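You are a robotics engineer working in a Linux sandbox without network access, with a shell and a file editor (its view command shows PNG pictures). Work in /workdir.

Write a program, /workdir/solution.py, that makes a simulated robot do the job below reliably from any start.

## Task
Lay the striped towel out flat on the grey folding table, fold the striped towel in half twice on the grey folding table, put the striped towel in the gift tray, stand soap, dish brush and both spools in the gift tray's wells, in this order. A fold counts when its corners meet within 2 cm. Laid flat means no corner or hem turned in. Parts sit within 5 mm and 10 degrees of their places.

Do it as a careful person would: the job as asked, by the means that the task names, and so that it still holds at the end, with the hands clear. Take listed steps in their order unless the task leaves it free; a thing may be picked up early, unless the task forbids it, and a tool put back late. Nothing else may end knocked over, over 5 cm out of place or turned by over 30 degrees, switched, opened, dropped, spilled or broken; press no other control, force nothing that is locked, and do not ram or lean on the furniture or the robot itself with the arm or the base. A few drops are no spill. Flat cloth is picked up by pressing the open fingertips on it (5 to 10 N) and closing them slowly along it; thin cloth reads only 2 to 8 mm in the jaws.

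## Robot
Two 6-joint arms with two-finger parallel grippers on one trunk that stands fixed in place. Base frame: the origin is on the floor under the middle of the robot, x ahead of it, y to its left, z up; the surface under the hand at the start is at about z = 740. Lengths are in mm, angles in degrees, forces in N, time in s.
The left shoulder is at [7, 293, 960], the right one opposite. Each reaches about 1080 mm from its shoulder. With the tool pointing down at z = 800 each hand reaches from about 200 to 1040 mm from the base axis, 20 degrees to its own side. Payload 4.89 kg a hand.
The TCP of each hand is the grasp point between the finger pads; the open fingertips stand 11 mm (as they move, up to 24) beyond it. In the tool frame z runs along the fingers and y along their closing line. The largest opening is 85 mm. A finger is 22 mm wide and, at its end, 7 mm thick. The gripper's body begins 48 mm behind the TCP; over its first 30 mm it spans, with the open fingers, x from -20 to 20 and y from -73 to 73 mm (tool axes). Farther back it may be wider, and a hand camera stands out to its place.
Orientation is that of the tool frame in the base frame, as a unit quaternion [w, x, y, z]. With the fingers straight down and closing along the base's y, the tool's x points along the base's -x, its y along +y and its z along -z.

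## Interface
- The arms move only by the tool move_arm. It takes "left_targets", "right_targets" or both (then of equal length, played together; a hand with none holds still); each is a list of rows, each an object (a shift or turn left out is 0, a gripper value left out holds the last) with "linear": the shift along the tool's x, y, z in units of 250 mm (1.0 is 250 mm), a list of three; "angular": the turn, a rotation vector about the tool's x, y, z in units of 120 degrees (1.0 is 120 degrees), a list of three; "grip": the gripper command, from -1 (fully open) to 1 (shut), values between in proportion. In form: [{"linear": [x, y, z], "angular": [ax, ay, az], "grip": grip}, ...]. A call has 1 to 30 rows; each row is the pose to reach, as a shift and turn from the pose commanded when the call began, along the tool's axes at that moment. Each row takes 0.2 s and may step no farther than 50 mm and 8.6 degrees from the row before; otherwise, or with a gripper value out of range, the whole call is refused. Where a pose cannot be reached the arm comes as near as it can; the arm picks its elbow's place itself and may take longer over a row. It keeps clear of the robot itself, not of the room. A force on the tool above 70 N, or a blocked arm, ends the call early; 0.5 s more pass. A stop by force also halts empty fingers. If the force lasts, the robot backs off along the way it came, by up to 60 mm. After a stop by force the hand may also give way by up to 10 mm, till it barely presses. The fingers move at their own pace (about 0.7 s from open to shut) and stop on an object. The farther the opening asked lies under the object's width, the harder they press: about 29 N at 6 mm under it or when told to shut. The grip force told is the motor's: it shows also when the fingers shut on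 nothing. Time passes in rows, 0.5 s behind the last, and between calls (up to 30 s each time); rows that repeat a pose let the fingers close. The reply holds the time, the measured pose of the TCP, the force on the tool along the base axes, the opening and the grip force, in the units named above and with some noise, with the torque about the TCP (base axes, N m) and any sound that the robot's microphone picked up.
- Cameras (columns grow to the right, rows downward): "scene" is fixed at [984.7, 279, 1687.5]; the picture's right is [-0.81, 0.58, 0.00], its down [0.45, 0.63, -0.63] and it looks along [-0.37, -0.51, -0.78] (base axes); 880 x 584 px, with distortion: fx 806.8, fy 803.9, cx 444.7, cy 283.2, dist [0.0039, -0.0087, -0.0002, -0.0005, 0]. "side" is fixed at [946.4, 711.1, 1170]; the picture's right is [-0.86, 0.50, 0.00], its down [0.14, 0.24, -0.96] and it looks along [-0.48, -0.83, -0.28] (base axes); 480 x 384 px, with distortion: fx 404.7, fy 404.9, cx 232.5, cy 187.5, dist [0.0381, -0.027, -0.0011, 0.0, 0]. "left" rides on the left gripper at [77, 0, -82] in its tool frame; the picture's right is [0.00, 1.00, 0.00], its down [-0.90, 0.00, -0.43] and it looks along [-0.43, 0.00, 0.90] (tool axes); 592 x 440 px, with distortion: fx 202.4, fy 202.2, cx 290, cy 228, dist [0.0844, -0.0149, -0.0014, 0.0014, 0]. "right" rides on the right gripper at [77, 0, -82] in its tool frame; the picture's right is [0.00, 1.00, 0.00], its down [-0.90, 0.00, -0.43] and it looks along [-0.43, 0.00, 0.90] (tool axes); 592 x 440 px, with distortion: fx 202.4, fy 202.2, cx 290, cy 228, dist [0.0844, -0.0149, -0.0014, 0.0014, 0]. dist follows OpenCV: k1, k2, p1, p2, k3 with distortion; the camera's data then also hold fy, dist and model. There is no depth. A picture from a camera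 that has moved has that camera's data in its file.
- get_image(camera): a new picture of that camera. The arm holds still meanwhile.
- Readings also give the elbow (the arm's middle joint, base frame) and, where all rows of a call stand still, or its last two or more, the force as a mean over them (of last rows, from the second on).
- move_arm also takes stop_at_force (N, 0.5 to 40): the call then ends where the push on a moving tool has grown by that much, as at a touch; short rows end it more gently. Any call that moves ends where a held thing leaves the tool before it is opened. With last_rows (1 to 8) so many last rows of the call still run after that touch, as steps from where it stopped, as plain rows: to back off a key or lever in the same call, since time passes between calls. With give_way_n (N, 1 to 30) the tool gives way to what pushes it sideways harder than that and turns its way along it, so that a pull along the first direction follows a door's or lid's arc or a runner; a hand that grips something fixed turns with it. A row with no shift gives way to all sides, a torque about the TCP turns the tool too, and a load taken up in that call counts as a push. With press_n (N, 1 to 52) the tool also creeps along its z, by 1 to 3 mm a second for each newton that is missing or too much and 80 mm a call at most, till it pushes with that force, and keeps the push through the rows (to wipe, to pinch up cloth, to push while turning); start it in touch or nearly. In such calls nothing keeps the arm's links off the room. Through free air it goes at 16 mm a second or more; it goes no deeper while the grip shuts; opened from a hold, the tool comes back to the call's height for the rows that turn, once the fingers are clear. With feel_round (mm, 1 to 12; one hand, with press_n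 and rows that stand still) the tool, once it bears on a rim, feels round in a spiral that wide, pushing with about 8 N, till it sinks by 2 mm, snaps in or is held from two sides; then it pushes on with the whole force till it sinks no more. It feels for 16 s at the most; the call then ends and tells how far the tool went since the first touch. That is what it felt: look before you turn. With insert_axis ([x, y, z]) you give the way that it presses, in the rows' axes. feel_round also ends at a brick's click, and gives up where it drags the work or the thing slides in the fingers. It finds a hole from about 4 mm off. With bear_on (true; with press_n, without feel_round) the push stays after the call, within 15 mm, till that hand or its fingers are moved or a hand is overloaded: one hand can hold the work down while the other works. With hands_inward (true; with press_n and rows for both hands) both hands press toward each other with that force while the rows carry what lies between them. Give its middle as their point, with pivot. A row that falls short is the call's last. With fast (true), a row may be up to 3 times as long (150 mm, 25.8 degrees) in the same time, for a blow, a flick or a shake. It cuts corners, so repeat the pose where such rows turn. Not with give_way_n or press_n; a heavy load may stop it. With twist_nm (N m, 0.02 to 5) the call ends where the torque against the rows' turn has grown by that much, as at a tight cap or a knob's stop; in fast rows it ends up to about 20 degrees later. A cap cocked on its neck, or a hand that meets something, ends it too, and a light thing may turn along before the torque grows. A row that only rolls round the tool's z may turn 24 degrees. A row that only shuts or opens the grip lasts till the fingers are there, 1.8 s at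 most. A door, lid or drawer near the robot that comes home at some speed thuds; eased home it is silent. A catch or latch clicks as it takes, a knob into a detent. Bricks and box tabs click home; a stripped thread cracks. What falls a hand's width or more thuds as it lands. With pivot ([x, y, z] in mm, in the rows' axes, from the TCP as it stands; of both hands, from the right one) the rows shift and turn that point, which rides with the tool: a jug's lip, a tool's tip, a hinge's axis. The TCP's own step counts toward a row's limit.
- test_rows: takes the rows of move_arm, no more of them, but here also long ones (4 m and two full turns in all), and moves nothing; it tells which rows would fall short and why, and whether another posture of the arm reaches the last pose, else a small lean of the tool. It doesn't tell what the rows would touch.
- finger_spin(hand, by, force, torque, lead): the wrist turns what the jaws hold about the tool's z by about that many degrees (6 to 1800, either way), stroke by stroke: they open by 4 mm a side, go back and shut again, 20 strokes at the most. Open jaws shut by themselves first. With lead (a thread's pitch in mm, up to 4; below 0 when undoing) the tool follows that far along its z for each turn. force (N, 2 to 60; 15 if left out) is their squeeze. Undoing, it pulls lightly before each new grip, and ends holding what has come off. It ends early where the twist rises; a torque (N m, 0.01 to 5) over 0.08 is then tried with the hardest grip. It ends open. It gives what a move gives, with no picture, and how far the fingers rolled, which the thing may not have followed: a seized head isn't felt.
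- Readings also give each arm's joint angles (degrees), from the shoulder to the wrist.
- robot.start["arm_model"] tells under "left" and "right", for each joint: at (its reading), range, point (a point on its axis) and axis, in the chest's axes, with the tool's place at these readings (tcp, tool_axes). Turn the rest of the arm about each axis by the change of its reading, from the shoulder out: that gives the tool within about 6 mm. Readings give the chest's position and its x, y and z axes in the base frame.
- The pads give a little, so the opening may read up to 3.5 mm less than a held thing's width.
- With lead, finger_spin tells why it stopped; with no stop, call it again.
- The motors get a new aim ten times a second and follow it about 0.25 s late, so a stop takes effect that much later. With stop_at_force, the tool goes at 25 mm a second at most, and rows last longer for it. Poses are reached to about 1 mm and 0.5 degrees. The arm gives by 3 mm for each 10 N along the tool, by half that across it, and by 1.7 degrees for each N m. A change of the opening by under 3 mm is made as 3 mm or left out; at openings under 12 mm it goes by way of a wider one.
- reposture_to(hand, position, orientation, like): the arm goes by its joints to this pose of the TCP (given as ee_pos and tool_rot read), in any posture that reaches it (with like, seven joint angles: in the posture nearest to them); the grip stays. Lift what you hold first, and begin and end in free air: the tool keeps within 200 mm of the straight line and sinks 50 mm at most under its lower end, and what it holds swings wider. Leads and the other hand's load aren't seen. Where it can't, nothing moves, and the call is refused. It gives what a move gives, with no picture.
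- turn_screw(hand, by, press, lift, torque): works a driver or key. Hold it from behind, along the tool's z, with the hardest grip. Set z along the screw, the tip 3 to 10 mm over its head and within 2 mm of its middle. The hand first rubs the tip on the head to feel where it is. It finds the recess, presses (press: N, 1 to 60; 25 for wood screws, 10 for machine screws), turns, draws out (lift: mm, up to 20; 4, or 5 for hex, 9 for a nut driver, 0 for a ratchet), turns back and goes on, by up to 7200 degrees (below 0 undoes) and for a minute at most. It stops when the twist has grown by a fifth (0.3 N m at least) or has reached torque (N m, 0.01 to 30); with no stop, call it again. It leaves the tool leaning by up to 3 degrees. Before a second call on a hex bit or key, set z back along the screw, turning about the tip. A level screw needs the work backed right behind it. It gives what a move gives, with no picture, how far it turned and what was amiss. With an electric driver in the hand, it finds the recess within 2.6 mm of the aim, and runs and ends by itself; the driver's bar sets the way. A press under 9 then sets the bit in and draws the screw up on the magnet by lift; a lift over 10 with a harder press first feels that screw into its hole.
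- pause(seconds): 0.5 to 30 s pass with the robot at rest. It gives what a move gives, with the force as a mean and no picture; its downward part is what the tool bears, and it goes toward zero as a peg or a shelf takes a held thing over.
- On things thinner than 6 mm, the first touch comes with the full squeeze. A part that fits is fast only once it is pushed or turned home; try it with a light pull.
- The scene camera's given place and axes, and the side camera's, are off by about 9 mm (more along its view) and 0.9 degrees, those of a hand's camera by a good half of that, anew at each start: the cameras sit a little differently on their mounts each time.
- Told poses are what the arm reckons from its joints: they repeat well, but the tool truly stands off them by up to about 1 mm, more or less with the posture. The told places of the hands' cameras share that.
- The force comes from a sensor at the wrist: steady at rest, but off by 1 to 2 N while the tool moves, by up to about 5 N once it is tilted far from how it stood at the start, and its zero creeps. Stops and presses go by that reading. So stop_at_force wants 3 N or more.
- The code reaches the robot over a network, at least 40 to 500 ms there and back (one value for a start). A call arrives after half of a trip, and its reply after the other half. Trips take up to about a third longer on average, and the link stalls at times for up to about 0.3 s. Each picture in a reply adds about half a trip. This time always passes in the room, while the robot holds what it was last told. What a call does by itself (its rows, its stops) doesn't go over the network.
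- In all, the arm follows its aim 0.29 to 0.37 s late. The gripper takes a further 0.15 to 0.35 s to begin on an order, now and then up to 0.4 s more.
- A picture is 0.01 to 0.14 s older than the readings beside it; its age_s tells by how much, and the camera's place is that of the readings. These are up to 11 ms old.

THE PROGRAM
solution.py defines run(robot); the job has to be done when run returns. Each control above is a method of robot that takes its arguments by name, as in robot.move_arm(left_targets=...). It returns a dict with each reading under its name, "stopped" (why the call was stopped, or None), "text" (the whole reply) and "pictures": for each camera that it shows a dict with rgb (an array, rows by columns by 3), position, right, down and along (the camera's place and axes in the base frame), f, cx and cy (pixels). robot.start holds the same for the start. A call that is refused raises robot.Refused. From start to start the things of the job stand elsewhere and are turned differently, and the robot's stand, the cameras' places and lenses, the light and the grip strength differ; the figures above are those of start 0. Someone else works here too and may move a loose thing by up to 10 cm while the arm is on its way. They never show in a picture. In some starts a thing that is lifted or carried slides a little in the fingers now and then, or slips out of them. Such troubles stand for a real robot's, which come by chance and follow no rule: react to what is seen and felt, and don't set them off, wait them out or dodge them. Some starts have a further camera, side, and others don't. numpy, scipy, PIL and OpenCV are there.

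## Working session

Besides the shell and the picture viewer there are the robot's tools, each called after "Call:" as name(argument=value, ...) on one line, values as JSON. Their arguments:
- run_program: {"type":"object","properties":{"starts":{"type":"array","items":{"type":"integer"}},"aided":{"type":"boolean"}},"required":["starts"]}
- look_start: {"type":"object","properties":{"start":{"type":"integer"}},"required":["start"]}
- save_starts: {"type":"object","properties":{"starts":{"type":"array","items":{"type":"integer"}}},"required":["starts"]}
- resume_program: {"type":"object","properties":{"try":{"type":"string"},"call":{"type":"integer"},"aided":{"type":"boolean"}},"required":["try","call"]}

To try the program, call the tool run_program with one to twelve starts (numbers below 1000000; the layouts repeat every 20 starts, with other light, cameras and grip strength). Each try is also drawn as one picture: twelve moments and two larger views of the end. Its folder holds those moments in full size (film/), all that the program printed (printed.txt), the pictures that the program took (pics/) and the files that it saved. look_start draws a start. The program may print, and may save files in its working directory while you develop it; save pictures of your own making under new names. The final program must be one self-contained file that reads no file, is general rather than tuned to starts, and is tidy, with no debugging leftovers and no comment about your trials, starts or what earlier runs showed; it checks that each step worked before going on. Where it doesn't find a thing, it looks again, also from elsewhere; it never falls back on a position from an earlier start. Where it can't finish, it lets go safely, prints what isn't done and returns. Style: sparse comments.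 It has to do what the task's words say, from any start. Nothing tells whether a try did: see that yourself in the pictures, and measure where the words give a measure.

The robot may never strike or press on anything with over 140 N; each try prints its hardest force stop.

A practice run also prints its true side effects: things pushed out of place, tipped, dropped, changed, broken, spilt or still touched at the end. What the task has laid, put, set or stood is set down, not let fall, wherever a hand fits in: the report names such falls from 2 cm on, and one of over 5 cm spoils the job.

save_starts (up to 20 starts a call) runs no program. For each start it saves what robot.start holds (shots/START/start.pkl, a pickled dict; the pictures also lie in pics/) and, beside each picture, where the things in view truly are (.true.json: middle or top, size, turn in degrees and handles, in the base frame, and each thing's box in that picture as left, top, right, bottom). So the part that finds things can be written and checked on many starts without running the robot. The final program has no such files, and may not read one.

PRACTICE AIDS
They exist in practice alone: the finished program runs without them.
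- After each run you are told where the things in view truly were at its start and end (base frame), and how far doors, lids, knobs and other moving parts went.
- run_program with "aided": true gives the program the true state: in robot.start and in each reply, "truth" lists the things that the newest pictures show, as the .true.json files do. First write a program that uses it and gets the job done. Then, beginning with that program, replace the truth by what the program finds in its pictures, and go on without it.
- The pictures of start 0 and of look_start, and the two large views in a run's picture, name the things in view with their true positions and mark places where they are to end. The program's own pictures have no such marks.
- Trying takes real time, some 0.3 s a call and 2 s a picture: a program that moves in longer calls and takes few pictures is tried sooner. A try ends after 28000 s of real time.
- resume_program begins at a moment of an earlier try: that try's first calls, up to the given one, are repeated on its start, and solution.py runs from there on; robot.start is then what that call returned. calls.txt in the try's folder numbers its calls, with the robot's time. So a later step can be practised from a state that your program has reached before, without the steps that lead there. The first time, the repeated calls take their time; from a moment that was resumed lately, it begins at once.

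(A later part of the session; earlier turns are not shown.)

```bash
cd /workdir && wc -l src/*.py && cat src/10_base.py src/20_rig.py
```

```text
   59 src/10_base.py
  239 src/20_rig.py
   83 src/30_camera.py
   78 src/40_tray.py
  241 src/50_towel.py
  124 src/55_parts.py
  556 src/60_job.py
  161 src/70_wells.py
   22 src/80_run.py
 1563 total
"""Flatten and fold the striped towel, lay it in the gift tray and stand the four parts in the wells."""
from contextlib import suppress
from functools import cached_property
from itertools import combinations, permutations, product

import cv2
import numpy as np
from scipy import ndimage
from scipy.optimize import least_squares
from scipy.spatial.transform import Rotation

HANDS = ("left", "right")
SIDE = {"left": 1, "right": -1}
X, Y, Z = np.eye(3)
TABLE = 740.0


class Trouble(Exception):
    pass


def vec(*values):
    return np.array(values, float)


def unit(v):
    return np.asarray(v, float) / (np.linalg.norm(v) + 1e-12)


def length(v):
    return float(np.linalg.norm(v))


def at_height(p, z):
    return vec(p[0], p[1], z)


def heading(deg):
    return vec(np.cos(np.radians(deg)), np.sin(np.radians(deg)))


def bearing(v):
    return float(np.degrees(np.arctan2(v[1], v[0])))


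def wrap(deg):
    return (deg + 180) % 360 - 180


def turn(axis, deg):
    x, y, z = unit(axis)
    K = np.array([[0, -z, y], [z, 0, -x], [-y, x, 0]])
    return np.eye(3) + np.sin(np.radians(deg)) * K + (1 - np.cos(np.radians(deg))) * K @ K


def down(yaw=0.0):
    return turn(Z, yaw) @ np.diag([-1.0, 1.0, -1.0])


def pose(p, yaw=0.0, lean=(0, 0), opening=np.nan):
    """TCP, yaw, the way and angle by which the wrist leans off the vertical, and the opening (nan keeps it)."""
    return vec(*p, yaw, lean[0], lean[1], opening)


def moved(base, by=(0, 0, 0), opening=np.nan):
    return vec(*(base[:3] + by), *base[3:6], opening)


def axes_of(p):
    return turn((-p[5], p[4], 0), np.hypot(p[4], p[5])) @ down(p[3])


def tip_reach(opening):
    """How far the fingertips stand beyond the TCP."""
    return np.sqrt(57 ** 2 - (opening / 2 - 5) ** 2) - 32.3


def tipped(tip, yaw, lean):
    """The pose that puts the shut fingertips at a point."""
    p = pose(tip, yaw, lean)
    return moved(p, -tip_reach(0) * axes_of(p)[:, 2])


class Arm:
    JOINTS = [0, 1, 3, 4, 5, 6]

    def __init__(self, start, hand):
        model, chest, axes = start["arm_model"][hand], np.array(start["chest position"]), np.array(start["chest axes"])
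        self.zero = np.array(model["at"])[self.JOINTS]
        self.range = np.array(model["range"])[self.JOINTS]
        self.point = chest + np.array(model["point"])[self.JOINTS] @ axes
        self.axis = np.array([unit(a) for a in np.array(model["axis"])[self.JOINTS] @ axes])
        self.tcp = chest + np.array(model["tcp"]) @ axes
        self.tool = (np.array(model["tool_axes"]) @ axes).T

    def forward(self, q):
        R, t, points, axes = np.eye(3), np.zeros(3), [], []
        for p, a, angle in zip(self.point, self.axis, q - self.zero):
            points.append(R @ p + t)
            axes.append(R @ a)
            S = turn(a, angle)
            R, t = R @ S, R @ (p - S @ p) + t
        return R @ self.tcp + t, R @ self.tool, np.array(points), np.array(axes)

    def solve(self, target, q):
        R = axes_of(target)
        for _ in range(25):
            tcp, tool, points, axes = self.forward(q)
            error = np.r_[target[:3] - tcp, 200 * Rotation.from_matrix(R @ tool.T).as_rotvec()]
            if length(error) < 1:
                inside = np.all((q > self.range[:, 0] + 3) & (q < self.range[:, 1] - 3))
                return q if inside and q[2] > 17 and abs(np.sin(np.radians(q[4]))) > 0.25 else None
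            J = np.r_[np.cross(axes, tcp - points).T, 200 * axes.T]
            step = np.degrees(np.linalg.solve(J.T @ J + 20 * np.eye(6), J.T @ error))
            q = q + step * min(1, 23 / np.abs(step).max())

    def spheres(self, q, opening):
        """Spheres (x, y, z, radius) round the arm and hand; the last eight are the fingertips."""
        tcp, tool, (_, shoulder, elbow, wrist1, wrist2, _), _ = self.forward(q)
        out, head, tip = unit(wrist1 - wrist2), tcp - 242 * tool[:, 2], tip_reach(opening)
        links = [(shoulder, elbow - 131 * out, 62), (elbow - 131 * out, elbow + 15 * out, 62), (elbow, wrist1, 48),
                 (wrist1 + 15 * out, wrist2, 46), (wrist2 - 20 * unit(head - wrist2), head, 46)]
        hand = [((0, 0, -265), (0, 0, -100), 44), ((40, 0, -105), (80, 0, -90), 27), ((-45, 0, -105), (-45, 0, -65), 27)]
        hand += [((0, s * 35, -70), (0, s * (opening / 2 + 14), -35), 19) for s in (-1, 1)]
        hand += [((0, s * (opening / 2 + 4), tip - 32), (0, s * (opening / 2 + 1), tip - 10), 11) for s in (-1, 1)]
        links += [(tcp + tool @ a, tcp + tool @ b, r) for a, b, r in hand]
        return np.vstack([np.c_[np.linspace(a, b, n), np.full(n, r)] for a, b, r in links
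                          for n in [2 + int(length(b - a) / r / 0.7)]])


def gap(a, b):
    return (np.linalg.norm(a[:, None, :3] - b[None, :, :3], axis=2) - a[:, None, 3] - b[None, :, 3]).min()


def interpolate(start, legs, pace, angle):
    """Rows of poses along straight legs; each leg maps hands to poses."""
    rows, now = [], dict(start)
    for leg in legs:
        goal = {h: np.where(np.isnan(leg[h]), now[h], leg[h]) if h in leg else now[h] for h in HANDS}
        steps = max(max(length(d[:3]) / pace, length(d[3:6]) / angle) for d in (goal[h] - now[h] for h in HANDS))
        n = max(1, int(np.ceil(steps - 1e-3)))
        rows += [{h: np.r_[now[h][:6] + i / n * (goal[h] - now[h])[:6], goal[h][6]] for h in HANDS} for i in range(1, n + 1)]
        now = goal
    return rows


class Rig:
    """Moves the hands by absolute poses, plans clear ways and takes pictures."""

    HOME = {"left": pose((400, 420, 1020)), "right": pose((400, -330, 1020))}

    def __init__(self, robot):
        self.robot, self.state = robot, robot.start
        self.arms = {h: Arm(robot.start, h) for h in HANDS}
        self.mounts = {h: np.zeros(6) for h in HANDS}
        self.aim, self.sunk = {}, {h: 0.0 for h in HANDS}
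        for h in HANDS:
            self.aim[h] = pose((0, 0, 0), opening=self.width(h) if self.width(h) > 12 else 0)
            self.sync(h)
        self.back = np.inf
        self.wall = min((s[:, 1] - s[:, 3]).min() for s in [self.arms["right"].spheres(self.joints("right"), 85)]) - 20

    def at(self, hand):
        return np.array(self.state[hand + "_ee_pos"], float)

    def axes(self, hand):
        return Rotation.from_quat(np.roll(self.state[hand + "_tool_rot"], -1)).as_matrix()

    def width(self, hand):
        return self.state[hand + "_gripper_width"]

    def force(self, hand):
        return np.array(self.state[hand + "_force"], float)

    def load(self, hand):
        """The force on the fingertips and the torque about their middle, in N and N mm."""
        tips = tip_reach(self.width(hand)) * self.axes(hand)[:, 2]
        return np.r_[self.force(hand), 1000 * np.array(self.state[hand + "_wrist_torque"]) - np.cross(tips, self.force(hand))]

    def joints(self, hand):
        return np.array(self.state[hand + "_joint angles"], float)[Arm.JOINTS]

    def commanded(self, hand):
        return self.at(hand) + self.sunk[hand] * self.axes(hand)[:, 2]

    def sync(self, hand):
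        R, old = self.axes(hand), self.aim[hand]
        lean = -unit(R[:2, 2]) * np.degrees(np.arccos(np.clip(-R[2, 2], -1, 1)))
        yaw = bearing((turn((lean[1], -lean[0], 0), length(lean)) @ R)[:, 1]) - 90
        self.aim[hand] = pose(self.commanded(hand), old[3] + wrap(yaw - old[3]), lean, old[6])

    def move(self, *legs, pace=45.0, hold=0, **options):
        """Runs the legs; returns why the robot stopped early, if it did."""
        hands = [h for h in HANDS if any(h in leg for leg in legs)]
        rows = interpolate(self.aim, legs, pace, 7.5)
        rows += rows[-1:] * hold
        for chunk in np.array_split(rows, -(-len(rows) // 30)):
            targets = {}
            for h in hands:
                p, R = self.commanded(h), self.axes(h)
                targets[h + "_targets"] = [
                    {"linear": (R.T @ (row[h][:3] - p) / 250).tolist(),
                     "angular": (np.degrees(Rotation.from_matrix(R.T @ axes_of(row[h])).as_rotvec()) / 120).tolist(),
                     "grip": float(np.clip(1 - row[h][6] / 42.5, -1, 1))} for row in chunk]
            self.state = self.robot.move_arm(**targets, **options)
            stopped = self.state["stopped"]
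            for h in hands:
                slack = 18 if self.sunk[h] else 8
                self.aim[h], self.sunk[h] = chunk[-1][h], 0.3 * options.get("press_n", 0)
                off = length(self.at(h) - self.aim[h][:3]) > slack or np.trace(self.axes(h).T @ axes_of(self.aim[h])) < 2.995
                if off or stopped or "press_n" in options:
                    self.sync(h)
                if off and not stopped and "press_n" not in options:
                    stopped = "fell short"
            if stopped:
                return stopped

    def must(self, *legs, **options):
        stopped = self.move(*legs, **options)
        if stopped:
            raise Trouble(f"a move ended early ({stopped})")

    def grip(self, **openings):
        self.move({h: moved(self.aim[h], opening=w) for h, w in openings.items()})

    def clearance(self, *legs, things=None, enough=-np.inf, skip=0):
        """The least room along the legs, leaving out the first `skip` of them; -inf if out of reach."""
        q, now, least = {h: self.joints(h) for h in HANDS}, self.aim, np.inf
        bodies = {h: self.arms[h].spheres(q[h], now[h][6]) for h in HANDS}
        for k, leg in enumerate(legs):
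            rows = interpolate(now, [leg], *((250, 50) if k < skip else (50, 16)))
            for row in rows:
                for h in leg:
                    q[h] = self.arms[h].solve(row[h], q[h])
                    if q[h] is None:
                        return -np.inf
                    if k >= skip or row is rows[-1]:
                        bodies[h] = self.arms[h].spheres(q[h], row[h][6])
                if k >= skip or (row is rows[-1] and k == skip - 1):
                    both = np.vstack([bodies[h] for h in leg])
                    least = min(least, gap(*bodies.values()), (both[:, 1] - both[:, 3]).min() - self.wall, self.back - (both[:, 0] + both[:, 3]).max(),
                                *((bodies[h][:-8, 2] - bodies[h][:-8, 3]).min() - TABLE + 8 for h in leg),
                                np.inf if things is None else gap(both, things) + 8)
                    if least < enough:
                        return least
            now = rows[-1]
        return least

    def travel(self, floor=TABLE + 130, **goals):
        """Takes hands to poses by a way that is clear, over the height `floor`; the other hand makes room if need be."""
        def raised(p, back=0):
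            return moved(p, vec(-back, 0, max(0, floor - p[2])))

        ends = {h: np.r_[raised(p)[:6], p[6]] for h, p in goals.items()}
        low = [h for h in HANDS if self.aim[h][2] < floor - 5]
        rises = [{h: raised(self.aim[h], back) for h in low} for back in (0, 50)]
        rises.append({**self.HOME, **rises[0]})
        singles = [{h: p} for h, p in ends.items()]
        away = {h: self.HOME[h] for h in HANDS if h not in goals}
        routes = [[ends], singles, singles[::-1], [{**away, **ends}], [away, ends], [self.HOME, ends],
                  *([{h: self.HOME[h]}, self.HOME, *order] for h in HANDS for order in (singles, singles[::-1]))]
        sink = {h: p for h, p in goals.items() if p[2] < floor}
        for rise, need, route in product(rises, (25, 8, 0), routes):
            legs = [leg for leg in (rise, *route, sink) if leg]
            if self.clearance(*legs, enough=need, skip=bool(rise)) >= need:
                return self.must(*legs)
        raise Trouble("no clear way for the hands")

    def retreat(self):
        """Lifts both hands and takes them home, by the joints if no straight way is clear."""
        try:
            self.travel(**self.HOME)
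        except Trouble:
            for h in sorted(HANDS, key=lambda h: -self.at(h)[2]):
                self.move({h: moved(self.aim[h], Z * max(0, TABLE + 160 - self.aim[h][2]))})
                with suppress(self.robot.Refused):
                    self.state = self.robot.reposture_to(hand=h, position=self.HOME[h][:3].tolist(), orientation=[0.0, 0.0, 1.0, 0.0],
                                                         like=list(self.robot.start[h + "_joint angles"]))
                    self.aim[h][3], self.sunk[h] = 0, 0.0
                    self.sync(h)

    def view_pose(self, hand, target, distance, yaw=0.0, lean=(0, 0)):
        """A pose from which the target shows in the part of the picture that the fingers leave free."""
        R = axes_of(pose(target, yaw, lean))
        return pose(target - R @ (distance * unit((-0.15, 0, 1)) + vec(77, 0, -82)), yaw, lean, 85)

    def look(self, hand):
        return View(self.robot.get_image(camera=hand)["pictures"][hand], hand, self.mounts, self.width(hand))

    def look_at(self, target, options):
        """A view of the target by the first of the options (hand, distance, yaw, lean) that has room."""
        for hand, *how in options:
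            goal, other = self.view_pose(hand, target, *how), HANDS[hand == "left"]
            if self.clearance({hand: goal, other: self.HOME[other]}, skip=1) > 15:
                self.travel(**{hand: goal})
                return self.look(hand)
```

```bash
cd /workdir && cat src/60_job.py | head -420
```

```text
class Job:
    def __init__(self, robot):
        self.rig = Rig(robot)

    def survey_room(self, _):
        """Finds the tray, calibrates both hand cameras on it, and finds the wall and the table's near edge."""
        rig = self.rig
        views = [View(rig.state["pictures"][h], h, rig.mounts) for h in HANDS if h in rig.state.get("pictures", {})]
        sights = [Tray.sight(v) for v in views]
        for hand, x, y in (("right", 520, -300), ("left", 560, 0), ("right", 700, -300), ("left", 560, 300)):
            if max((s[1] for s in sights), default=0) > 0.65:
                break
            rig.travel(**{hand: pose((x, y, 1060), opening=85)})
            views.append(rig.look(hand))
            sights.append(Tray.sight(views[-1]))
        self.tray, fit = max(sights, key=lambda s: s[1])
        if fit < 0.5:
            raise Trouble("the gift tray was not found")
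        for attempt in range(3):
            middle = self.tray.world(vec(35, 0, Tray.PLATE))
            plans = [("right", 300, 0, (0, 0)), ("right", 230, 0, (-20, 10)), ("right", 250, 80, (0, 20)), ("right", 230, 140, (-15, 5)),
                     ("left", 300, 0, (0, 25)), ("left", 270, 80, (-10, 35)), ("left", 250, -70, (-15, 20))]
            for hand, distance, yaw, lean in plans:
                views.append(rig.look_at(middle, [(hand, distance + k, yaw, np.add(lean, (-k / 5, k / 3))) for k in (0, 25, 50)]))
            rig.travel(left=pose(at_height(middle[:2] + (60, 370), 1020), opening=85), right=pose(at_height(middle[:2] - (60, 0), 1060), opening=85))
            views = [v for v in views if v] + [rig.look(h) for h in HANDS]
            tray, fit = self.tray.refine(views, rig.mounts)
            if fit > 0.7:
                self.tray = tray
                break
            self.tray, views = Tray.sight(views[-1])[0], []
            rig.mounts.update({h: np.zeros(6) for h in HANDS})
        else:
            raise Trouble("the cameras could not be checked against the tray")
        x, y = self.tray.place[:2]
        rig.wall = y - 128 - self.step_in(views, (x + 50, y - 140), -Y, 450, 150, 1)
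        self.edge = x - 127 - self.step_in(views, (x - 135, y + 150), -X, 250, 250, -1)
        rig.back = self.edge + 690
        self.middle = vec(np.clip(560, self.edge + 200, self.edge + 330), y + 126 + LONG / 2 + 65)

    def find_tray(self, views):
        """Follows the tray, which may have been pushed."""
        tray, fit = self.tray.refine(views, reaches=(8, 5, 3, 2.5))
        self.note("tray %s %.2f" % (tray.place - self.tray.place, fit))
        if fit < 0.45:
            tray, fit = max((Tray.sight(v)[0].refine(views) for v in views), key=lambda f: f[1])
        if fit > 0.45:
            self.tray = tray

    def check_tray(self):
        self.find_tray([self.rig.look_at(self.tray.world((35, 0, Tray.PLATE)), [("right", 300, 0, (lean, 0)) for lean in (0, -20, 20)])])

    @staticmethod
    def step_in(views, origin, way, far, wide, sign):
        """How far from the origin, along the way, a straight line crosses at which the table turns brighter (sign 1) or darker."""
        points = at_height(origin, TABLE) + np.arange(0, far, 2)[:, None, None] * way + np.arange(-wide, wide, 4)[:, None] * np.cross(way, Z)
        rises = []
        for view in views:
            values, seen = view.sample(view.log.mean(2), points)
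            rises.append(np.where(seen[6:] & seen[:-6], sign * (values[6:] - values[:-6]), np.nan))
        rises = np.ma.masked_invalid(np.hstack(rises))
        return 2 * np.argmax(np.ma.median(rises, axis=1).filled(0) * (rises.count(1) > 40)) + 6

    def off_table(self, points):
        return (points[..., 0] < self.edge - 10) | (points[..., 1] < self.tray.place[1] - 110)

    def see_towel(self, near=None, hands=HANDS):
        """Looks with the given hands, and again from elsewhere until all of the towel shows."""
        rig, views = self.rig, []
        centre, cloth = self.middle if near is None else near, None
        for shift in ((0, 0), (0, 0), (-130, 0), (130, 0), (0, 200), (0, -200)):
            for k in (1, 0.9, 0.8, 0.6, 0.4):
                x, y = k * (centre + shift) + (1 - k) * vec(500, 0)
                goals = {h: pose((x + 35, y + SIDE[h] * 120 * (len(hands) - 1), 1010), opening=85) for h in hands}
                if rig.clearance(goals, skip=1) > 10:
                    rig.travel(**goals)
                    views += [rig.look(h) for h in hands]
                    break
            cloth = Cloth(views, self.middle - (0, 35), vec(380, 495), self.off_table)
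            if cloth.whole or (len(hands) == 1 and cloth.area > 4000):
                break
            if cloth.area > 1000:
                centre = (cloth.points.min(0) + cloth.points.max(0)) / 2
        if cloth.area < 4000:
            raise Trouble("the striped towel was not found")
        cloth.views = views
        return cloth

    def touch(self, grasps, force, thick):
        """Presses the open fingertips on the cloth; gives where, from their middle, each hand's load bears."""
        rig = self.rig
        rig.must({h: moved(p, (TABLE + tip_reach(p[6]) + (16 if thick else 7) - p[2]) * Z, p[6]) for h, p in grasps.items()}, pace=30, hold=thick)
        free = {h: rig.load(h) for h in grasps}
        rig.move({h: moved(rig.aim[h]) for h in grasps}, hold=7 if thick else 3, press_n=force)
        return {h: vec(-load[4], load[3]) / max(load[2], 3) for h in grasps for load in [rig.load(h) - free[h]]}

    def gather(self, slides, force):
        """Shuts the pressed fingers slowly while the hands slide; says whether they hold cloth."""
        rig = self.rig
        rig.move(*({h: moved(p, at_height(np.multiply(t, slides[h]), (tip_reach(w) - tip_reach(p[6])) / 2), w)
                    for h in slides for p in [rig.aim[h]] for w in [(1 - t) * p[6]]} for t in (0.25, 0.5, 0.75, 1, 1)), press_n=force)
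        return all(rig.width(h) > 0.8 for h in slides)

    def pinch(self, grasps, force=8, thick=False):
        """Picks up cloth; grasps map hands to (pose, slide while closing)."""
        self.touch({h: p for h, (p, _) in grasps.items()}, force, thick)
        return self.gather({h: slide for h, (_, slide) in grasps.items()}, force)

    def stroke(self, places, shifts, force=5):
        """Presses the shut fingertips on the cloth at two places and slides them by the shifts; a hand with none pins the cloth."""
        rig, options = self.rig, []
        for order, turned in product(((0, 1), (1, 0)), product((0, 60, -60), repeat=2)):
            start = {h: pose(at_height(places[i], TABLE + tip_reach(0) + 7), yaw, opening=0) for h, i, yaw in zip(HANDS, order, turned)}
            end = {h: moved(start[h], at_height(shifts[i], 0)) for h, i in zip(HANDS, order)}
            options.append((min(rig.clearance(start, end, skip=1, enough=0), 25) - sum(map(abs, turned)) / 30, order, start))
            if options[-1][0] > 20:
                break
        room, order, start = max(options, key=lambda o: o[0])
        if room < 0 or min(self.tray.distance(np.add(places, shifts))) < 20:
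            return False
        rig.travel(TABLE + 70, **{h: moved(p, 30 * Z, 0) for h, p in start.items()})
        rig.must(start, pace=30)
        sliding = {h: at_height(shifts[i], 0) for h, i in zip(HANDS, order) if length(shifts[i])}
        for h in set(HANDS) - set(sliding):
            rig.move({h: moved(rig.aim[h])}, hold=5, press_n=16, bear_on=True)
        rig.move({h: moved(rig.aim[h]) for h in sliding}, hold=3, press_n=force)
        rig.move({h: moved(rig.aim[h], shift) for h, shift in sliding.items()}, pace=8, hold=1, press_n=force)
        rig.move({h: moved(rig.aim[h], 45 * Z) for h in HANDS}, pace=25)
        return True

    def grasp_poses(self, xy, yaws, opening):
        if max(self.tray.distance(xy) - 8, self.tray.depth_in_bay(xy)) < opening / 2 + 14 or xy[0] < self.edge + 25:
            return []
        return [pose(at_height(xy, TABLE + 40), yaw, opening=opening) for yaw in sorted(yaws, key=abs) if abs(yaw) < 215]

    def hang_out(self, places, skip=0, opening=44, force=9):
        """Hangs the towel from one of the places (point, closing line) and draws it out, so that its farthest corner trails."""
        rig = self.rig
        for k in range(0, 90, 15):
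            x, start = max(520, self.edge + 135) - k, max(self.tray.place[1] + 165, -90) + k
            top = pose((x, start, 1250))
            if rig.clearance({"left": moved(top, 12 * Z), "right": rig.HOME["right"]}, skip=1) > 5:
                break
        options, rests = [], [moved(rig.HOME["right"], by) for by in (0 * Z, vec(-40, -120, 0))]
        for xy, way in places:
            for rest, grasp in product(rests, self.grasp_poses(xy, bearing(way) + vec(-270, -90, 90, 270), opening) if xy is not None else ()):
                if rig.clearance({"left": grasp, "right": rest}, {"left": top}, skip=1, enough=5) > 5:
                    options.append((grasp, rest))
                    break
        if not options:
            raise Trouble("no part of the towel can be reached")
        grasp, rest = options[skip % len(options)]
        rig.travel(left=moved(grasp, 60 * Z, opening), right=rest)
        if not self.pinch({"left": (grasp, (0, 0))}, force, thick=True):
            return False
        rise = moved(rig.aim["left"], 140 * Z)
        if rig.move({"left": rise}, {"left": top}, pace=40, hold=4) or rig.width("left") < 0.8:
            return False
        path = [{"left": pose((x, start + ahead, z))} for ahead, z in ((15, 1215), (150, 1150), (530, TABLE + 105))]
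        return not rig.move(*path, pace=36) and rig.width("left") > 0.8

    def take_trailing_tip(self):
        rig = self.rig
        held = rig.at("left")[:2]
        cloth, beyond = self.see_towel(held - (0, 350), ["right"]), held + (0, 150)
        tip = cloth.points[np.linalg.norm(cloth.points - beyond, axis=1).argmax()]
        corners = [c for c in cloth.corners() if c.score > 0.84 and length(c.xy - beyond) > length(tip - beyond) - 40]
        self.note("trailing", cloth, corners)
        xy, way = cloth.spot(corners[0].xy if corners else tip, 44, unit(held - tip))
        for grasp in self.grasp_poses(xy, [wrap(bearing(way) - 90)], 44) if xy is not None else ():
            if rig.clearance({"right": moved(grasp, 90 * Z, 44)}, {"right": grasp}, enough=5) > 5:
                rig.must({"right": moved(grasp, 90 * Z, 44)})
                return self.pinch({"right": (grasp, 22 * way)}, thick=True)

    def take_pair(self, cloth, ends):
        """Pinches a hem at both ends; gives the side, along x, on which the towel will hang from the hands."""
        rig, options = self.rig, []
        places = [(c.at(37, 10), c.along) if c.score else cloth.spot(c.at(25, 8), 40, c.along) for c in ends]
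        if any(xy is None for xy, _ in places):
            return 0
        for order in ((0, 1), (1, 0)):
            choices = []
            for h, i in zip(HANDS, order):
                xy, way = places[i]
                yaw = wrap(bearing(way) + 90 * SIDE[h])
                choices.append(self.grasp_poses(xy, [yaw, yaw - 360 * np.sign(yaw)], 40))
            for pair in product(*choices):
                grasps = dict(zip(HANDS, pair))
                span = length(pair[0][:2] - pair[1][:2]) - 45
                room = rig.clearance(grasps, {h: moved(p, 100 * Z) for h, p in grasps.items()}, self.holding(span, self.middle, 1040), skip=1, enough=5)
                if room > 5:
                    options.append((abs(pair[0][3]) + abs(pair[1][3]) - 3 * min(room, 30), order, grasps))
        if not options:
            return 0
        _, order, grasps = min(options, key=lambda o: o[0])
        rig.travel(**{h: moved(p, 60 * Z, 40) for h, p in grasps.items()})
        if not self.pinch({h: (grasps[h], 20 * places[i][1]) for h, i in zip(HANDS, order)}, thick=not ends[1].score):
            return 0
        yaw = grasps[HANDS[order.index(0)]][3]
        return np.sign(ends[0].inward @ heading(yaw))

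    @staticmethod
    def holding(span, xy, z, lean=0):
        return {h: pose((xy[0], xy[1] + SIDE[h] * span / 2, z), 0, (lean, 0)) for h in HANDS}

    def stretch_and_lay(self, side, across=False, over=False):
        """Draws the towel taut between the hands and drags it down so that it trails to the given side; gives the span."""
        rig = self.rig
        span = length(rig.at("left")[:2] - rig.at("right")[:2]) - 5
        x, y = self.middle + (0, 30 * across)
        if rig.move({h: moved(rig.aim[h], Z * max(0, TABLE + 125 - rig.aim[h][2])) for h in HANDS}, self.holding(span, (x, y), 1045), pace=36):
            return 0
        if "force" not in str(rig.move(self.holding(480, (x, y), 1045), pace=5, stop_at_force=3.5)) or min(map(rig.width, HANDS)) < 0.8:
            return 0
        span = rig.at("left")[1] - rig.at("right")[1] - 4
        self.note("span %.0f" % span)
        y = max(y, self.tray.place[1] + 126 + span / 2 + 95)
        end = x - side * (WIDE / 2 - 20)
        for run, lean in ((390, 0), (390, -12), (390, -24), (340, -24), (280, -24)):
            path = [self.holding(span, (max(end + side * run * k, 270), y), z, lean * k)
                    for k, z in ((1, 1015), (0.62, 955), (0.08, TABLE + 72), (0, TABLE + 62))]
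            if rig.clearance(*path, enough=0) > 0:
                break
        if rig.move(path[0], pace=30, hold=2) or rig.move(*path[1:], pace=30):
            return 0
        if over:
            rig.move(self.holding(span - 20, (end - side * 25, y), TABLE + 40), pace=12)
            return span
        # The last bit goes back and inward, which sweeps the hanging corners out from under the hem.
        if rig.move(self.holding(span - 50, (end + side * 12, y), TABLE + 29), pace=12):
            return 0
        rig.move({h: moved(rig.aim[h]) for h in HANDS}, hold=4, press_n=6)
        spread = ((0, 8, 12), (0, 16, 24), (0, 24, 36), (0, 30, 46), (8, 37, 46), (15, 44, 46), (22, 50, 46), (27, 53, 46))
        rig.move(*({h: moved(rig.aim[h], vec(-side * back, SIDE[h] * out, tip_reach(w) - tip_reach(0)), w) for h in HANDS}
                   for back, out, w in spread), press_n=6)
        return span

    def flatten(self):
        """Hangs the towel by a hem and lays it down again until it lies flat; gives its corners."""
        rig, hung, stalls, best, last, narrow = self.rig, 0, 0, 0, None, 0
        for attempt in range(40):
            cloth, under = self.see_towel(), False
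            ring = cloth.sheet()
            self.note("flatten %d %.2f" % (attempt, cloth.area / LONG / WIDE), cloth, cloth.corners())
            if ring is not None:
                ring, under = self.smooth(ring, 4 + attempt / 6)
                if ring is not None:
                    return ring
                cloth = self.see_towel()
            corners, under = cloth.corners(), under or narrow > 1
            stalls, best = (0, cloth.area) if cloth.area > 1.04 * best else (stalls + 1, best)
            good = [c for c in corners if c.score > 0.85]
            pairs = [(a.score + b.score + length(a.xy - b.xy) / LONG + 0.2 * (a.whole + b.whole), (a, b))
                     for a, b in combinations(good, 2) if a.hem == b.hem and 190 < length(a.xy - b.xy) < LONG + 20]
            for corner in good:
                end, run = cloth.hem_end(corner)
                if run > 290:
                    pairs.append((corner.score + 0.7 + run / LONG, (corner, end)))
            side = 0
            for _, ends in sorted(pairs, key=lambda p: 0.05 * (p[1][0].hem == last) - p[0]) if stalls < 2 + 4 * (best > 0.85 * LONG * WIDE) else ():
                side = self.take_pair(cloth, ends)
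                if side or rig.aim["left"][6] == 0:
                    self.note("pair %s %s side %d under %d" % (ends[0].xy, ends[1].xy, side, under))
                    last = ends[0].hem
                    break
            if side:
                # Cloth that is tucked under the towel comes free when the towel is turned over.
                span = self.stretch_and_lay(-side if under else side, over=under)
                narrow = narrow + 1 if span < 275 and best > 0.7 * LONG * WIDE and not under else 0
            elif rig.aim["left"][6] > 0:
                places = [(c.at(32, 15), c.along) for c in corners if c.score > 0.86]
                places += [cloth.spot(tip, 44) for tip in (*cloth.tips(), cloth.points.mean(0))]
                if self.hang_out(places, hung // 2) and self.take_trailing_tip():
                    self.stretch_and_lay(1, across=True)
                hung, stalls, best, last, narrow = hung + 1, 0, 0, None, 0
            self.put_down()
        raise Trouble("the towel could not be laid flat")

    def unfold(self):
        """Opens a folded towel by its two uppermost corners, which share a hem: a small, light pinch takes one layer alone."""
        rig = self.rig
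        for opening in (27, 30):
            pack = Pack(self.see_towel())
            if pack.size[0] > 0.6 * LONG or abs(pack.along[0]) > 0.5:
                return
            if self.tray.distance(pack.middle) < 30:
                self.carry_packet(pack)
                pack = Pack(self.see_towel())
            top = self.top_corner(pack.corner(1, 0), TABLE + 10)
            below = top.shifted(-np.clip(top.overhang, 0, 20) / 2 @ [top.along, top.inward])
            first, second = (pose(at_height(c.at(3 + opening / 2, 13), TABLE + 40), bearing(c.along) + 90, opening=opening) for c in (top, below))
            aside = pose(at_height(top.at(112, 128), TABLE + 85), first[3])
            if rig.clearance({**rig.HOME, "right": first}, {"right": aside}, {"left": moved(second, 70 * Z, opening)}, {"left": second}, skip=1, enough=0) < 0:
                return
            rig.travel(**{**rig.HOME, "right": moved(first, 50 * Z, opening)})
            held = self.pinch({"right": (first, (0, 0))}, 6, thick=True)
            self.note("unfold first %.1f" % rig.width("right"))
            if held:
                rig.move({"right": moved(first, 25 * Z)}, {"right": aside}, pace=25)
                rig.move({"left": moved(second, 70 * Z, opening)})
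                if self.pinch({"left": (second, (0, 0))}, 6, thick=True):
                    self.note("unfold second %.1f" % rig.width("left"))
                    self.stretch_and_lay(1)
            self.put_down()
            if held:
                return

    def close_ups(self, places, level=TABLE + 2):
        """The cloth round each of the places as seen from close above; None where no hand gets there."""
        rig, found = self.rig, [None] * len(places)
        for pair in np.argsort([p[0] for p in places]).reshape(-1, 2):
            hands = dict(zip(HANDS, sorted(pair, key=lambda i: -places[i][1])))
            goals = {h: rig.view_pose(h, at_height(places[i], level), 165) for h, i in hands.items()}
            if rig.clearance(goals, skip=1) > 15:
                rig.travel(TABLE + 60, **goals)
                views = {i: rig.look(h) for h, i in hands.items()}
            else:
                views = {i: rig.look_at(at_height(places[i], level), [(k, 165, 0, (lean, 0)) for lean in (0, -20, 20) for k in (h, HANDS[h == "left"])])
                         for h, i in hands.items()}
            for i, view in views.items():
                found[i] = view and Cloth([view], places[i], 100, step=1, level=level)
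        return found

    def smooth(self, sheet, slack):
        """Strokes the open towel flat and square; gives its corners or None, and whether a corner is caught under it."""
        full, ring = np.linalg.norm(sheet[:, None] - sheet, axis=2), sheet
        cuts, shortfalls = np.full(4, np.inf), np.full((4, 4), np.inf)
        for _ in range(10):
            cloths = self.close_ups(ring)
            seen = [cloth and next((c for c in cloth.corners() if c.score > 0.8 and length(c.xy - p) < 45 and c.inward @ (sheet.mean(0) - p) > 60), None)
                    for cloth, p in zip(cloths, sheet)]
            whole = [i for i, c in enumerate(seen) if c and c.whole]
            if None in cloths or not whole:
                break
            sheet = sheet + np.median([seen[i].xy - sheet[i] for i in whole], axis=0)
            ring = np.array([c.xy if i in whole else p for i, (c, p) in enumerate(zip(seen, sheet))])
            short = full - np.linalg.norm(ring[:, None] - ring, axis=2)
            self.note("smooth %s whole %s" % (short[np.triu_indices(4, 1)].round(), whole))
            inner = ring + 12 * np.array([unit(sheet.mean(0) - p) for p in ring])
            if len(whole) < 4:
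                gaps = {i: min(cloths[i].points - ring[i], key=length, default=vec(99, 0)) for i in set(range(4)) - set(whole)}
                i, cut = max(gaps.items(), key=lambda g: length(g[1]))
                self.note("flap %d %s" % (i, cut))
                if length(cut) > min(36, 0.75 * cuts[i] - 1):
                    return None, cuts[i] < np.inf
                cuts[i] = length(cut)
                way = unit(cut + (inner[i] - ring[i]) / 2)
                flap = (2 * length(cut) + 8) * way
                done = self.stroke([ring[i] + flap, ring[i] + 240 * unit(way + unit(inner[i] - ring[i]))], [-flap - 4 * way, vec(0, 0)], 4)
            elif short.max() > slack:
                pair = np.unravel_index(short.argmax(), short.shape)
                if short.max() > 0.8 * shortfalls[pair]:
                    return None, short.max() > 12
                shortfalls[pair] = short.max()
                apart = (short.max() / 2 + 6) * unit(ring[pair[0]] - ring[pair[1]])
                done = self.stroke(inner[list(pair)], [apart, -apart])
            else:
                pack = Pack(self.see_towel())
                widths = [np.ptp(pack.extent(1, u)) - WIDE for u in np.linspace(pack.low[0] + 25, pack.high[0] - 25, 9)]
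                lengths = [np.ptp(pack.extent(0, v, 32)) - LONG for v in np.linspace(pack.low[1] + 45, pack.high[1] - 45, 4)]
                self.note("edges %s %s" % (np.round(widths), np.round(lengths)))
                return ring if min(widths) > -10 and min(lengths) > -16 else None, False
            if not done:
                break
        return None, False

    def see_pack(self, near, level, seek=True):
        """The folded towel from straight above; it is sought if it does not lie near the place."""
        for attempt in range(3):
            view = self.rig.look_at(at_height(near, level), [(h, 290, 0, (lean, 0)) for lean in (0, -20) for h in HANDS[::-1]])
            cloth = view and Cloth([view], near, 220, self.off_table, 1, level)
            pack = Pack(cloth) if cloth and cloth.area > 4000 else None
            if not seek or (pack and length(pack.middle - near) < 25):
                break
            points = (cloth if pack else self.see_towel()).points
            near = (points.min(0) + points.max(0)) / 2
        return pack

    @staticmethod
    def lay_path(hold, end, toward, hang, drag, lean, floor=TABLE):
        """Poses that lift a towel which hangs by `hang`, drag it down along `toward` and end at `end`."""
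        middle, across = np.mean([p[:2] for p in hold.values()], axis=0), vec(-toward[1], toward[0])
        spin = wrap(4 * (bearing(toward) - next(iter(hold.values()))[3])) / 4
        path = [{h: pose(at_height(p, floor + hang + 60), p[3]) for h, p in hold.items()}]
        for back, height, tilt in ((hang + drag + 35, hang + 55, 0), (hang + drag - 55, hang + 10, 0.2), (30, 52, 0.9), (0, 35, 1)):
            path.append({h: pose(at_height(end - back * toward + (turn(Z, spin)[:2, :2] @ (p[:2] - middle) @ across) * across, floor + height),
                                 p[3] + spin, tilt * lean * toward) for h, p in hold.items()})
        return path

    def fold_long(self, ring, opening=38):
        """Pinches the middle line, lifts the towel so that its halves hang together, and lays it over; gives where it lies."""
        rig, options, toward, line = self.rig, [], -Y[:2], unit(ring[2:].mean(0) - ring[:2].mean(0))
        places = [ring[:2].mean(0) + 15 * line, ring[2:].mean(0) - 15 * line]
        for hands, x, shift, *turns in product(permutations(HANDS), (620, 570), (0, 40), (0, -180, 180), (0, -180, 180)):
            hold = {h: pose(at_height(p, TABLE + 40), wrap(2 * bearing(line)) / 2 + t, opening=opening) for h, p, t in zip(hands, places, turns)}
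            centre = vec(max(x, self.middle[0]), self.middle[1] + shift)
            path = self.lay_path(hold, centre + (LONG / 4 - 7) * toward, toward, (LONG - opening) / 2 + 5, 55, 40)
            path.append({h: moved(p, -45 * axes_of(p)[:, 2]) for h, p in path[-1].items()})
            room = rig.clearance(hold, *path, skip=1, enough=3)
            cost = 620 - x + shift + sum(abs(p[3]) for p in hold.values())
            options.append((min(room, 30) - cost / 20 if room > 3 else -np.inf, hold, path, centre))
        room, hold, path, centre = max(options, key=lambda o: o[0])
        if room > -np.inf and min(self.tray.distance(places)) > opening / 2 + 15:
            rig.travel(**{h: moved(p, 50 * Z, opening) for h, p in hold.items()})
            if self.pinch({h: (p, (0, 0)) for h, p in hold.items()}):
                if not rig.move(*path[:2], pace=25, hold=3) and min(map(rig.width, HANDS)) > 0.8 and not rig.move(*path[2:-1], pace=22):
                    rig.grip(left=24, right=24)
                    rig.move(path[-1], pace=15)
        self.put_down()
        return centre

    def top_corner(self, guess, level, reach=30):
        view = self.rig.look_at(at_height(guess.at(10, 10), level), [(h, 165, 0, (lean, 0)) for lean in (0, -20, 20) for h in HANDS])
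        if not view:
            raise Trouble("a corner of the towel is out of sight")
        corner = Cloth([view], guess.at(20, 40), 100, self.off_table, 1, level).top_corner(guess, reach)
        self.note("top", mark=corner)
        return corner

    def take_corners(self, corners, grasps):
```

```bash
cd /workdir && cat src/60_job.py | tail -n +421
```

```text
        """Pinches both layers at each of the corners; a thin reading means that the lower one stayed behind."""
        rig, todo = self.rig, HANDS
        rig.travel(TABLE + 90, **{h: moved(p, 35 * Z, p[6]) for h, p in grasps.items()})
        for force, wider in ((6, 0), (8, 4), (11, 8)):
            self.pinch({h: (moved(grasps[h], opening=grasps[h][6] + wider), (8.5 + wider) * corners[h].inward) for h in todo}, force, thick=True)
            self.note("pinched %s" % [round(rig.width(h), 1) for h in corners])
            todo = [h for h in HANDS if rig.width(h) < 2.8]
            if not todo:
                return True
            rig.move({h: moved(rig.aim[h], 4 * Z) for h in todo}, {h: moved(rig.aim[h], 12 * Z, 48) for h in todo}, hold=3)

    def turn_over(self, loose, goals):
        """Turns the loose corners over onto their goals; gives how far the pinch has drawn the towel."""
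        rig, seen = self.rig, goals["left"]
        grasps = {h: pose(at_height(c.at(12, 22.5), TABLE + 40), bearing(c.along), opening=40) for h, c in loose.items()}

        def arc(shift, lean):
            ends = {h: pose(at_height(c.at(12, 39) + shift, TABLE + 40), bearing(c.along)) for h, c in goals.items()}
            return [{h: tipped(at_height(p, TABLE + z), p[3], -tilt * lean * goals[h].inward) for h in HANDS for p in [grasps[h] + k * (ends[h] - grasps[h])]}
                    for k, z, tilt in ((0.14, 45, 0), (0.3, 72, 0.1), (0.45, 85, 0.3), (0.75, 66, 0.75), (1, 26, 1))]

        lean = next((k for k in (50, 42, 34, 25) if rig.clearance(grasps, *arc(0, k), skip=1, enough=3) > 3), None)
        if not lean or not self.take_corners(loose, grasps):
            raise Trouble("the folded towel could not be taken by its corners")
        if rig.move(*arc(0, lean)[:3], pace=18):
            rig.move(arc(0, lean)[2], pace=18)
        now = Cloth([rig.look("left")], seen.at(20, 40), 100, step=1, level=TABLE + 9).top_corner(seen, 20)
        self.note("flight %s lean %d" % ([round(rig.width(h), 1) for h in loose], lean), mark=now)
        shift = now.xy - seen.xy if now.score > 0.55 else 8 * seen.inward
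        if rig.move(*arc(shift, lean)[3:], pace=15, hold=1):
            rig.move(arc(shift, lean)[-1], pace=15, hold=1)
        rig.grip(left=24, right=24)
        back = {h: moved(rig.aim[h], -30 * axes_of(rig.aim[h])[:, 2]) for h in HANDS}
        rig.move(back, pace=10)
        rig.move({h: pose(at_height(p[:2] + 25 * goals[h].inward, TABLE + 125), p[3]) for h, p in back.items()})
        return shift

    def fold_across(self, pack, slack):
        """Checks the first fold and turns the far half onto the near one; gives the packet if it has landed true."""
        goals, loose = ({h: self.top_corner(pack.corner(int(h == "left"), far), TABLE + 7, 20) for h in HANDS} for far in (0, 1))
        near, far = goals["left"], loose["left"]
        excess = [2 * length(c["left"].xy - c["right"].xy) + 4 - LONG for c in (goals, loose)]
        under = [vec(e if c.overhang[0] < 3 else -c.overhang[0], d.overhang[1] - c.overhang[1]) for e, c, d in zip(excess, (near, far), (far, near))]
        self.note("fold1 size %s excess %s under %s" % (pack.size, np.round(excess), np.round(under).tolist()))
        if min(near.score, far.score) < 0.7 or max(map(length, under)) > slack + 1 or abs(length(near.xy - far.xy) - WIDE) > 12:
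            raise Trouble("the corners do not meet after the first fold")
        shift = self.turn_over(loose, goals)
        pack = self.see_pack(near.at(98, 66) + shift, TABLE + 13)
        landing = [pack.cloth.hem_offset(c.shifted(shift), far.hem) for c in goals.values()]
        self.note("turned landing %s" % np.round(landing, 2).tolist())
        return pack

    @staticmethod
    def is_packet(pack):
        return pack is not None and abs(pack.size[0] - 198) < 14 and abs(pack.size[1] - 116) < 16

    def carry_packet(self, pack, to_bay=False, grip=63):
        """Takes the packet by its last crease, one finger on it and one beside it, so that its hems hang straight, and lays it down."""
        rig, opening, inward = self.rig, grip + 10, -pack.across
        place, toward, floor = ((self.tray.bay(), self.tray.turn[:2, 0], Tray.FLOOR) if to_bay else
                                (vec(max(590, self.edge + 190), self.middle[1]), X[:2], TABLE))
        spots = {h: pack.at(pack.low[0] + pack.size[0] / 2 + 76 * SIDE[h], pack.low[1] + 133 - grip + opening / 2) for h in HANDS}
        hold = {h: pose(at_height(p, TABLE + 40), bearing(-inward) - 90 * SIDE[h], opening=opening) for h, p in spots.items()}
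        held = {h: moved(p, at_height(opening / 2 * inward, 0)) for h, p in hold.items()}
        for back, lean in product((136, 116), (0, 12, 24, -12)):
            # The hems trail over the tray's rim, which keeps them from being tucked under.
            path = self.lay_path(held, place + (69 - grip) * toward, toward, 139 - grip, 0, 0, floor)
            path = [{h: moved(p, 30 * Z) for h, p in path[0].items()}] + [{h: moved(p, at_height(-b * toward, rise)) + pose(0 * Z, 0, k * lean * toward, 0) for h, p in path[-1].items()}
                                                   for b, rise, k in ((back, 126, 1), (back, 66, 1), (86, 44, 0.8), (36, 14, 0.3), (0, 0, 0))]
            if rig.clearance(hold, *path, skip=1, enough=0) > 0 and rig.clearance({"left": moved(path[1]["left"], 15 * X)}, skip=1) > -np.inf:
                break
        else:
            raise Trouble("the towel cannot be carried from where it lies")
        self.note("stow drag %d lean %d" % (back, lean))
        rig.travel(**{h: moved(p, 50 * Z, opening) for h, p in hold.items()})
        if self.pinch({h: (p, opening / 2 * inward) for h, p in hold.items()}, thick=True):
            self.note("stow pinched")
            if not (rig.move(path[0], pace=25, hold=3) or rig.move(*path[1:3], pace=30, hold=3) or rig.move(*path[3:], pace=22)):
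                rig.move({h: moved(rig.aim[h]) for h in HANDS}, hold=5, press_n=6)
                self.note("stow down")
                rig.move(*({h: moved(rig.aim[h], at_height(w / 2 * toward, tip_reach(w) - tip_reach(0)), w) for h in HANDS}
                           for w in np.linspace(16, grip - 4, 4)), press_n=6)
                rig.move({h: moved(rig.aim[h], 90 * Z) for h in HANDS})
        self.put_down()

    def put_down(self):
        """Lowers whatever cloth the hands still hold, opens them and lifts them clear."""
        rig = self.rig
        holding = [h for h in HANDS if rig.aim[h][6] < 12 and rig.width(h) > 0.8 and rig.aim[h][2] > TABLE + 70]
        if holding:
            rig.move({h: moved(rig.aim[h], (TABLE + 70 - rig.aim[h][2]) * Z) for h in holding}, pace=35)
        rig.grip(**{h: max(50, rig.aim[h][6]) for h in HANDS})
        low = {h: p for h, p in rig.aim.items() if p[2] < TABLE + 125}
        if low:
            rig.move({h: pose(at_height(p, TABLE + 130), p[3]) for h, p in low.items()})

    def neat(self, pack, level, slack):
        """Whether the packet's corners lie together."""
        if not self.is_packet(pack):
            self.note("judge none %s" % (pack and pack.size))
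            return False
        corner = self.top_corner(pack.corner(1, 0), level, 25)
        self.note("judge %.2f size %s overhang %s" % (corner.score, pack.size, corner.overhang))
        return corner.score > 0.75 and length(corner.overhang) < slack + 3

    def stowed(self, slack):
        """Whether the packet lies within the bay with its corners together."""
        pack = self.see_pack(self.tray.bay(), TABLE + 15, seek=False)
        if not self.neat(pack, TABLE + 16, slack):
            return False
        depth = self.tray.depth_in_bay(pack.at(*np.array(list(product(*zip(pack.low, (pack.high[0], pack.low[1] + 128))))).T)).min()
        self.note("bay depth %.0f" % depth)
        return depth > -4

    def place_towel(self, attempt):
        """One go at the towel, from however it lies to the bay."""
        slack = min(13 + attempt / 2, 17)
        if attempt:
            self.check_tray()
            self.unfold()
        pack = self.see_pack(self.fold_long(self.flatten()), TABLE + 5)
        if not pack or np.abs(pack.size - (LONG / 2, WIDE)).max() > 25:
            raise Trouble("the first fold is uneven")
        self.carry_packet(self.fold_across(pack, slack))
        pack = self.see_pack(vec(max(590, self.edge + 190), self.middle[1]), TABLE + 10)
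        if not self.neat(pack, TABLE + 12, slack):
            raise Trouble("the towel's corners do not meet")
        self.check_tray()
        self.carry_packet(pack, to_bay=True)
        if not self.stowed(slack):
            raise Trouble("the towel does not lie neatly in the tray")

    def note(self, *a, **k):
        pass
```

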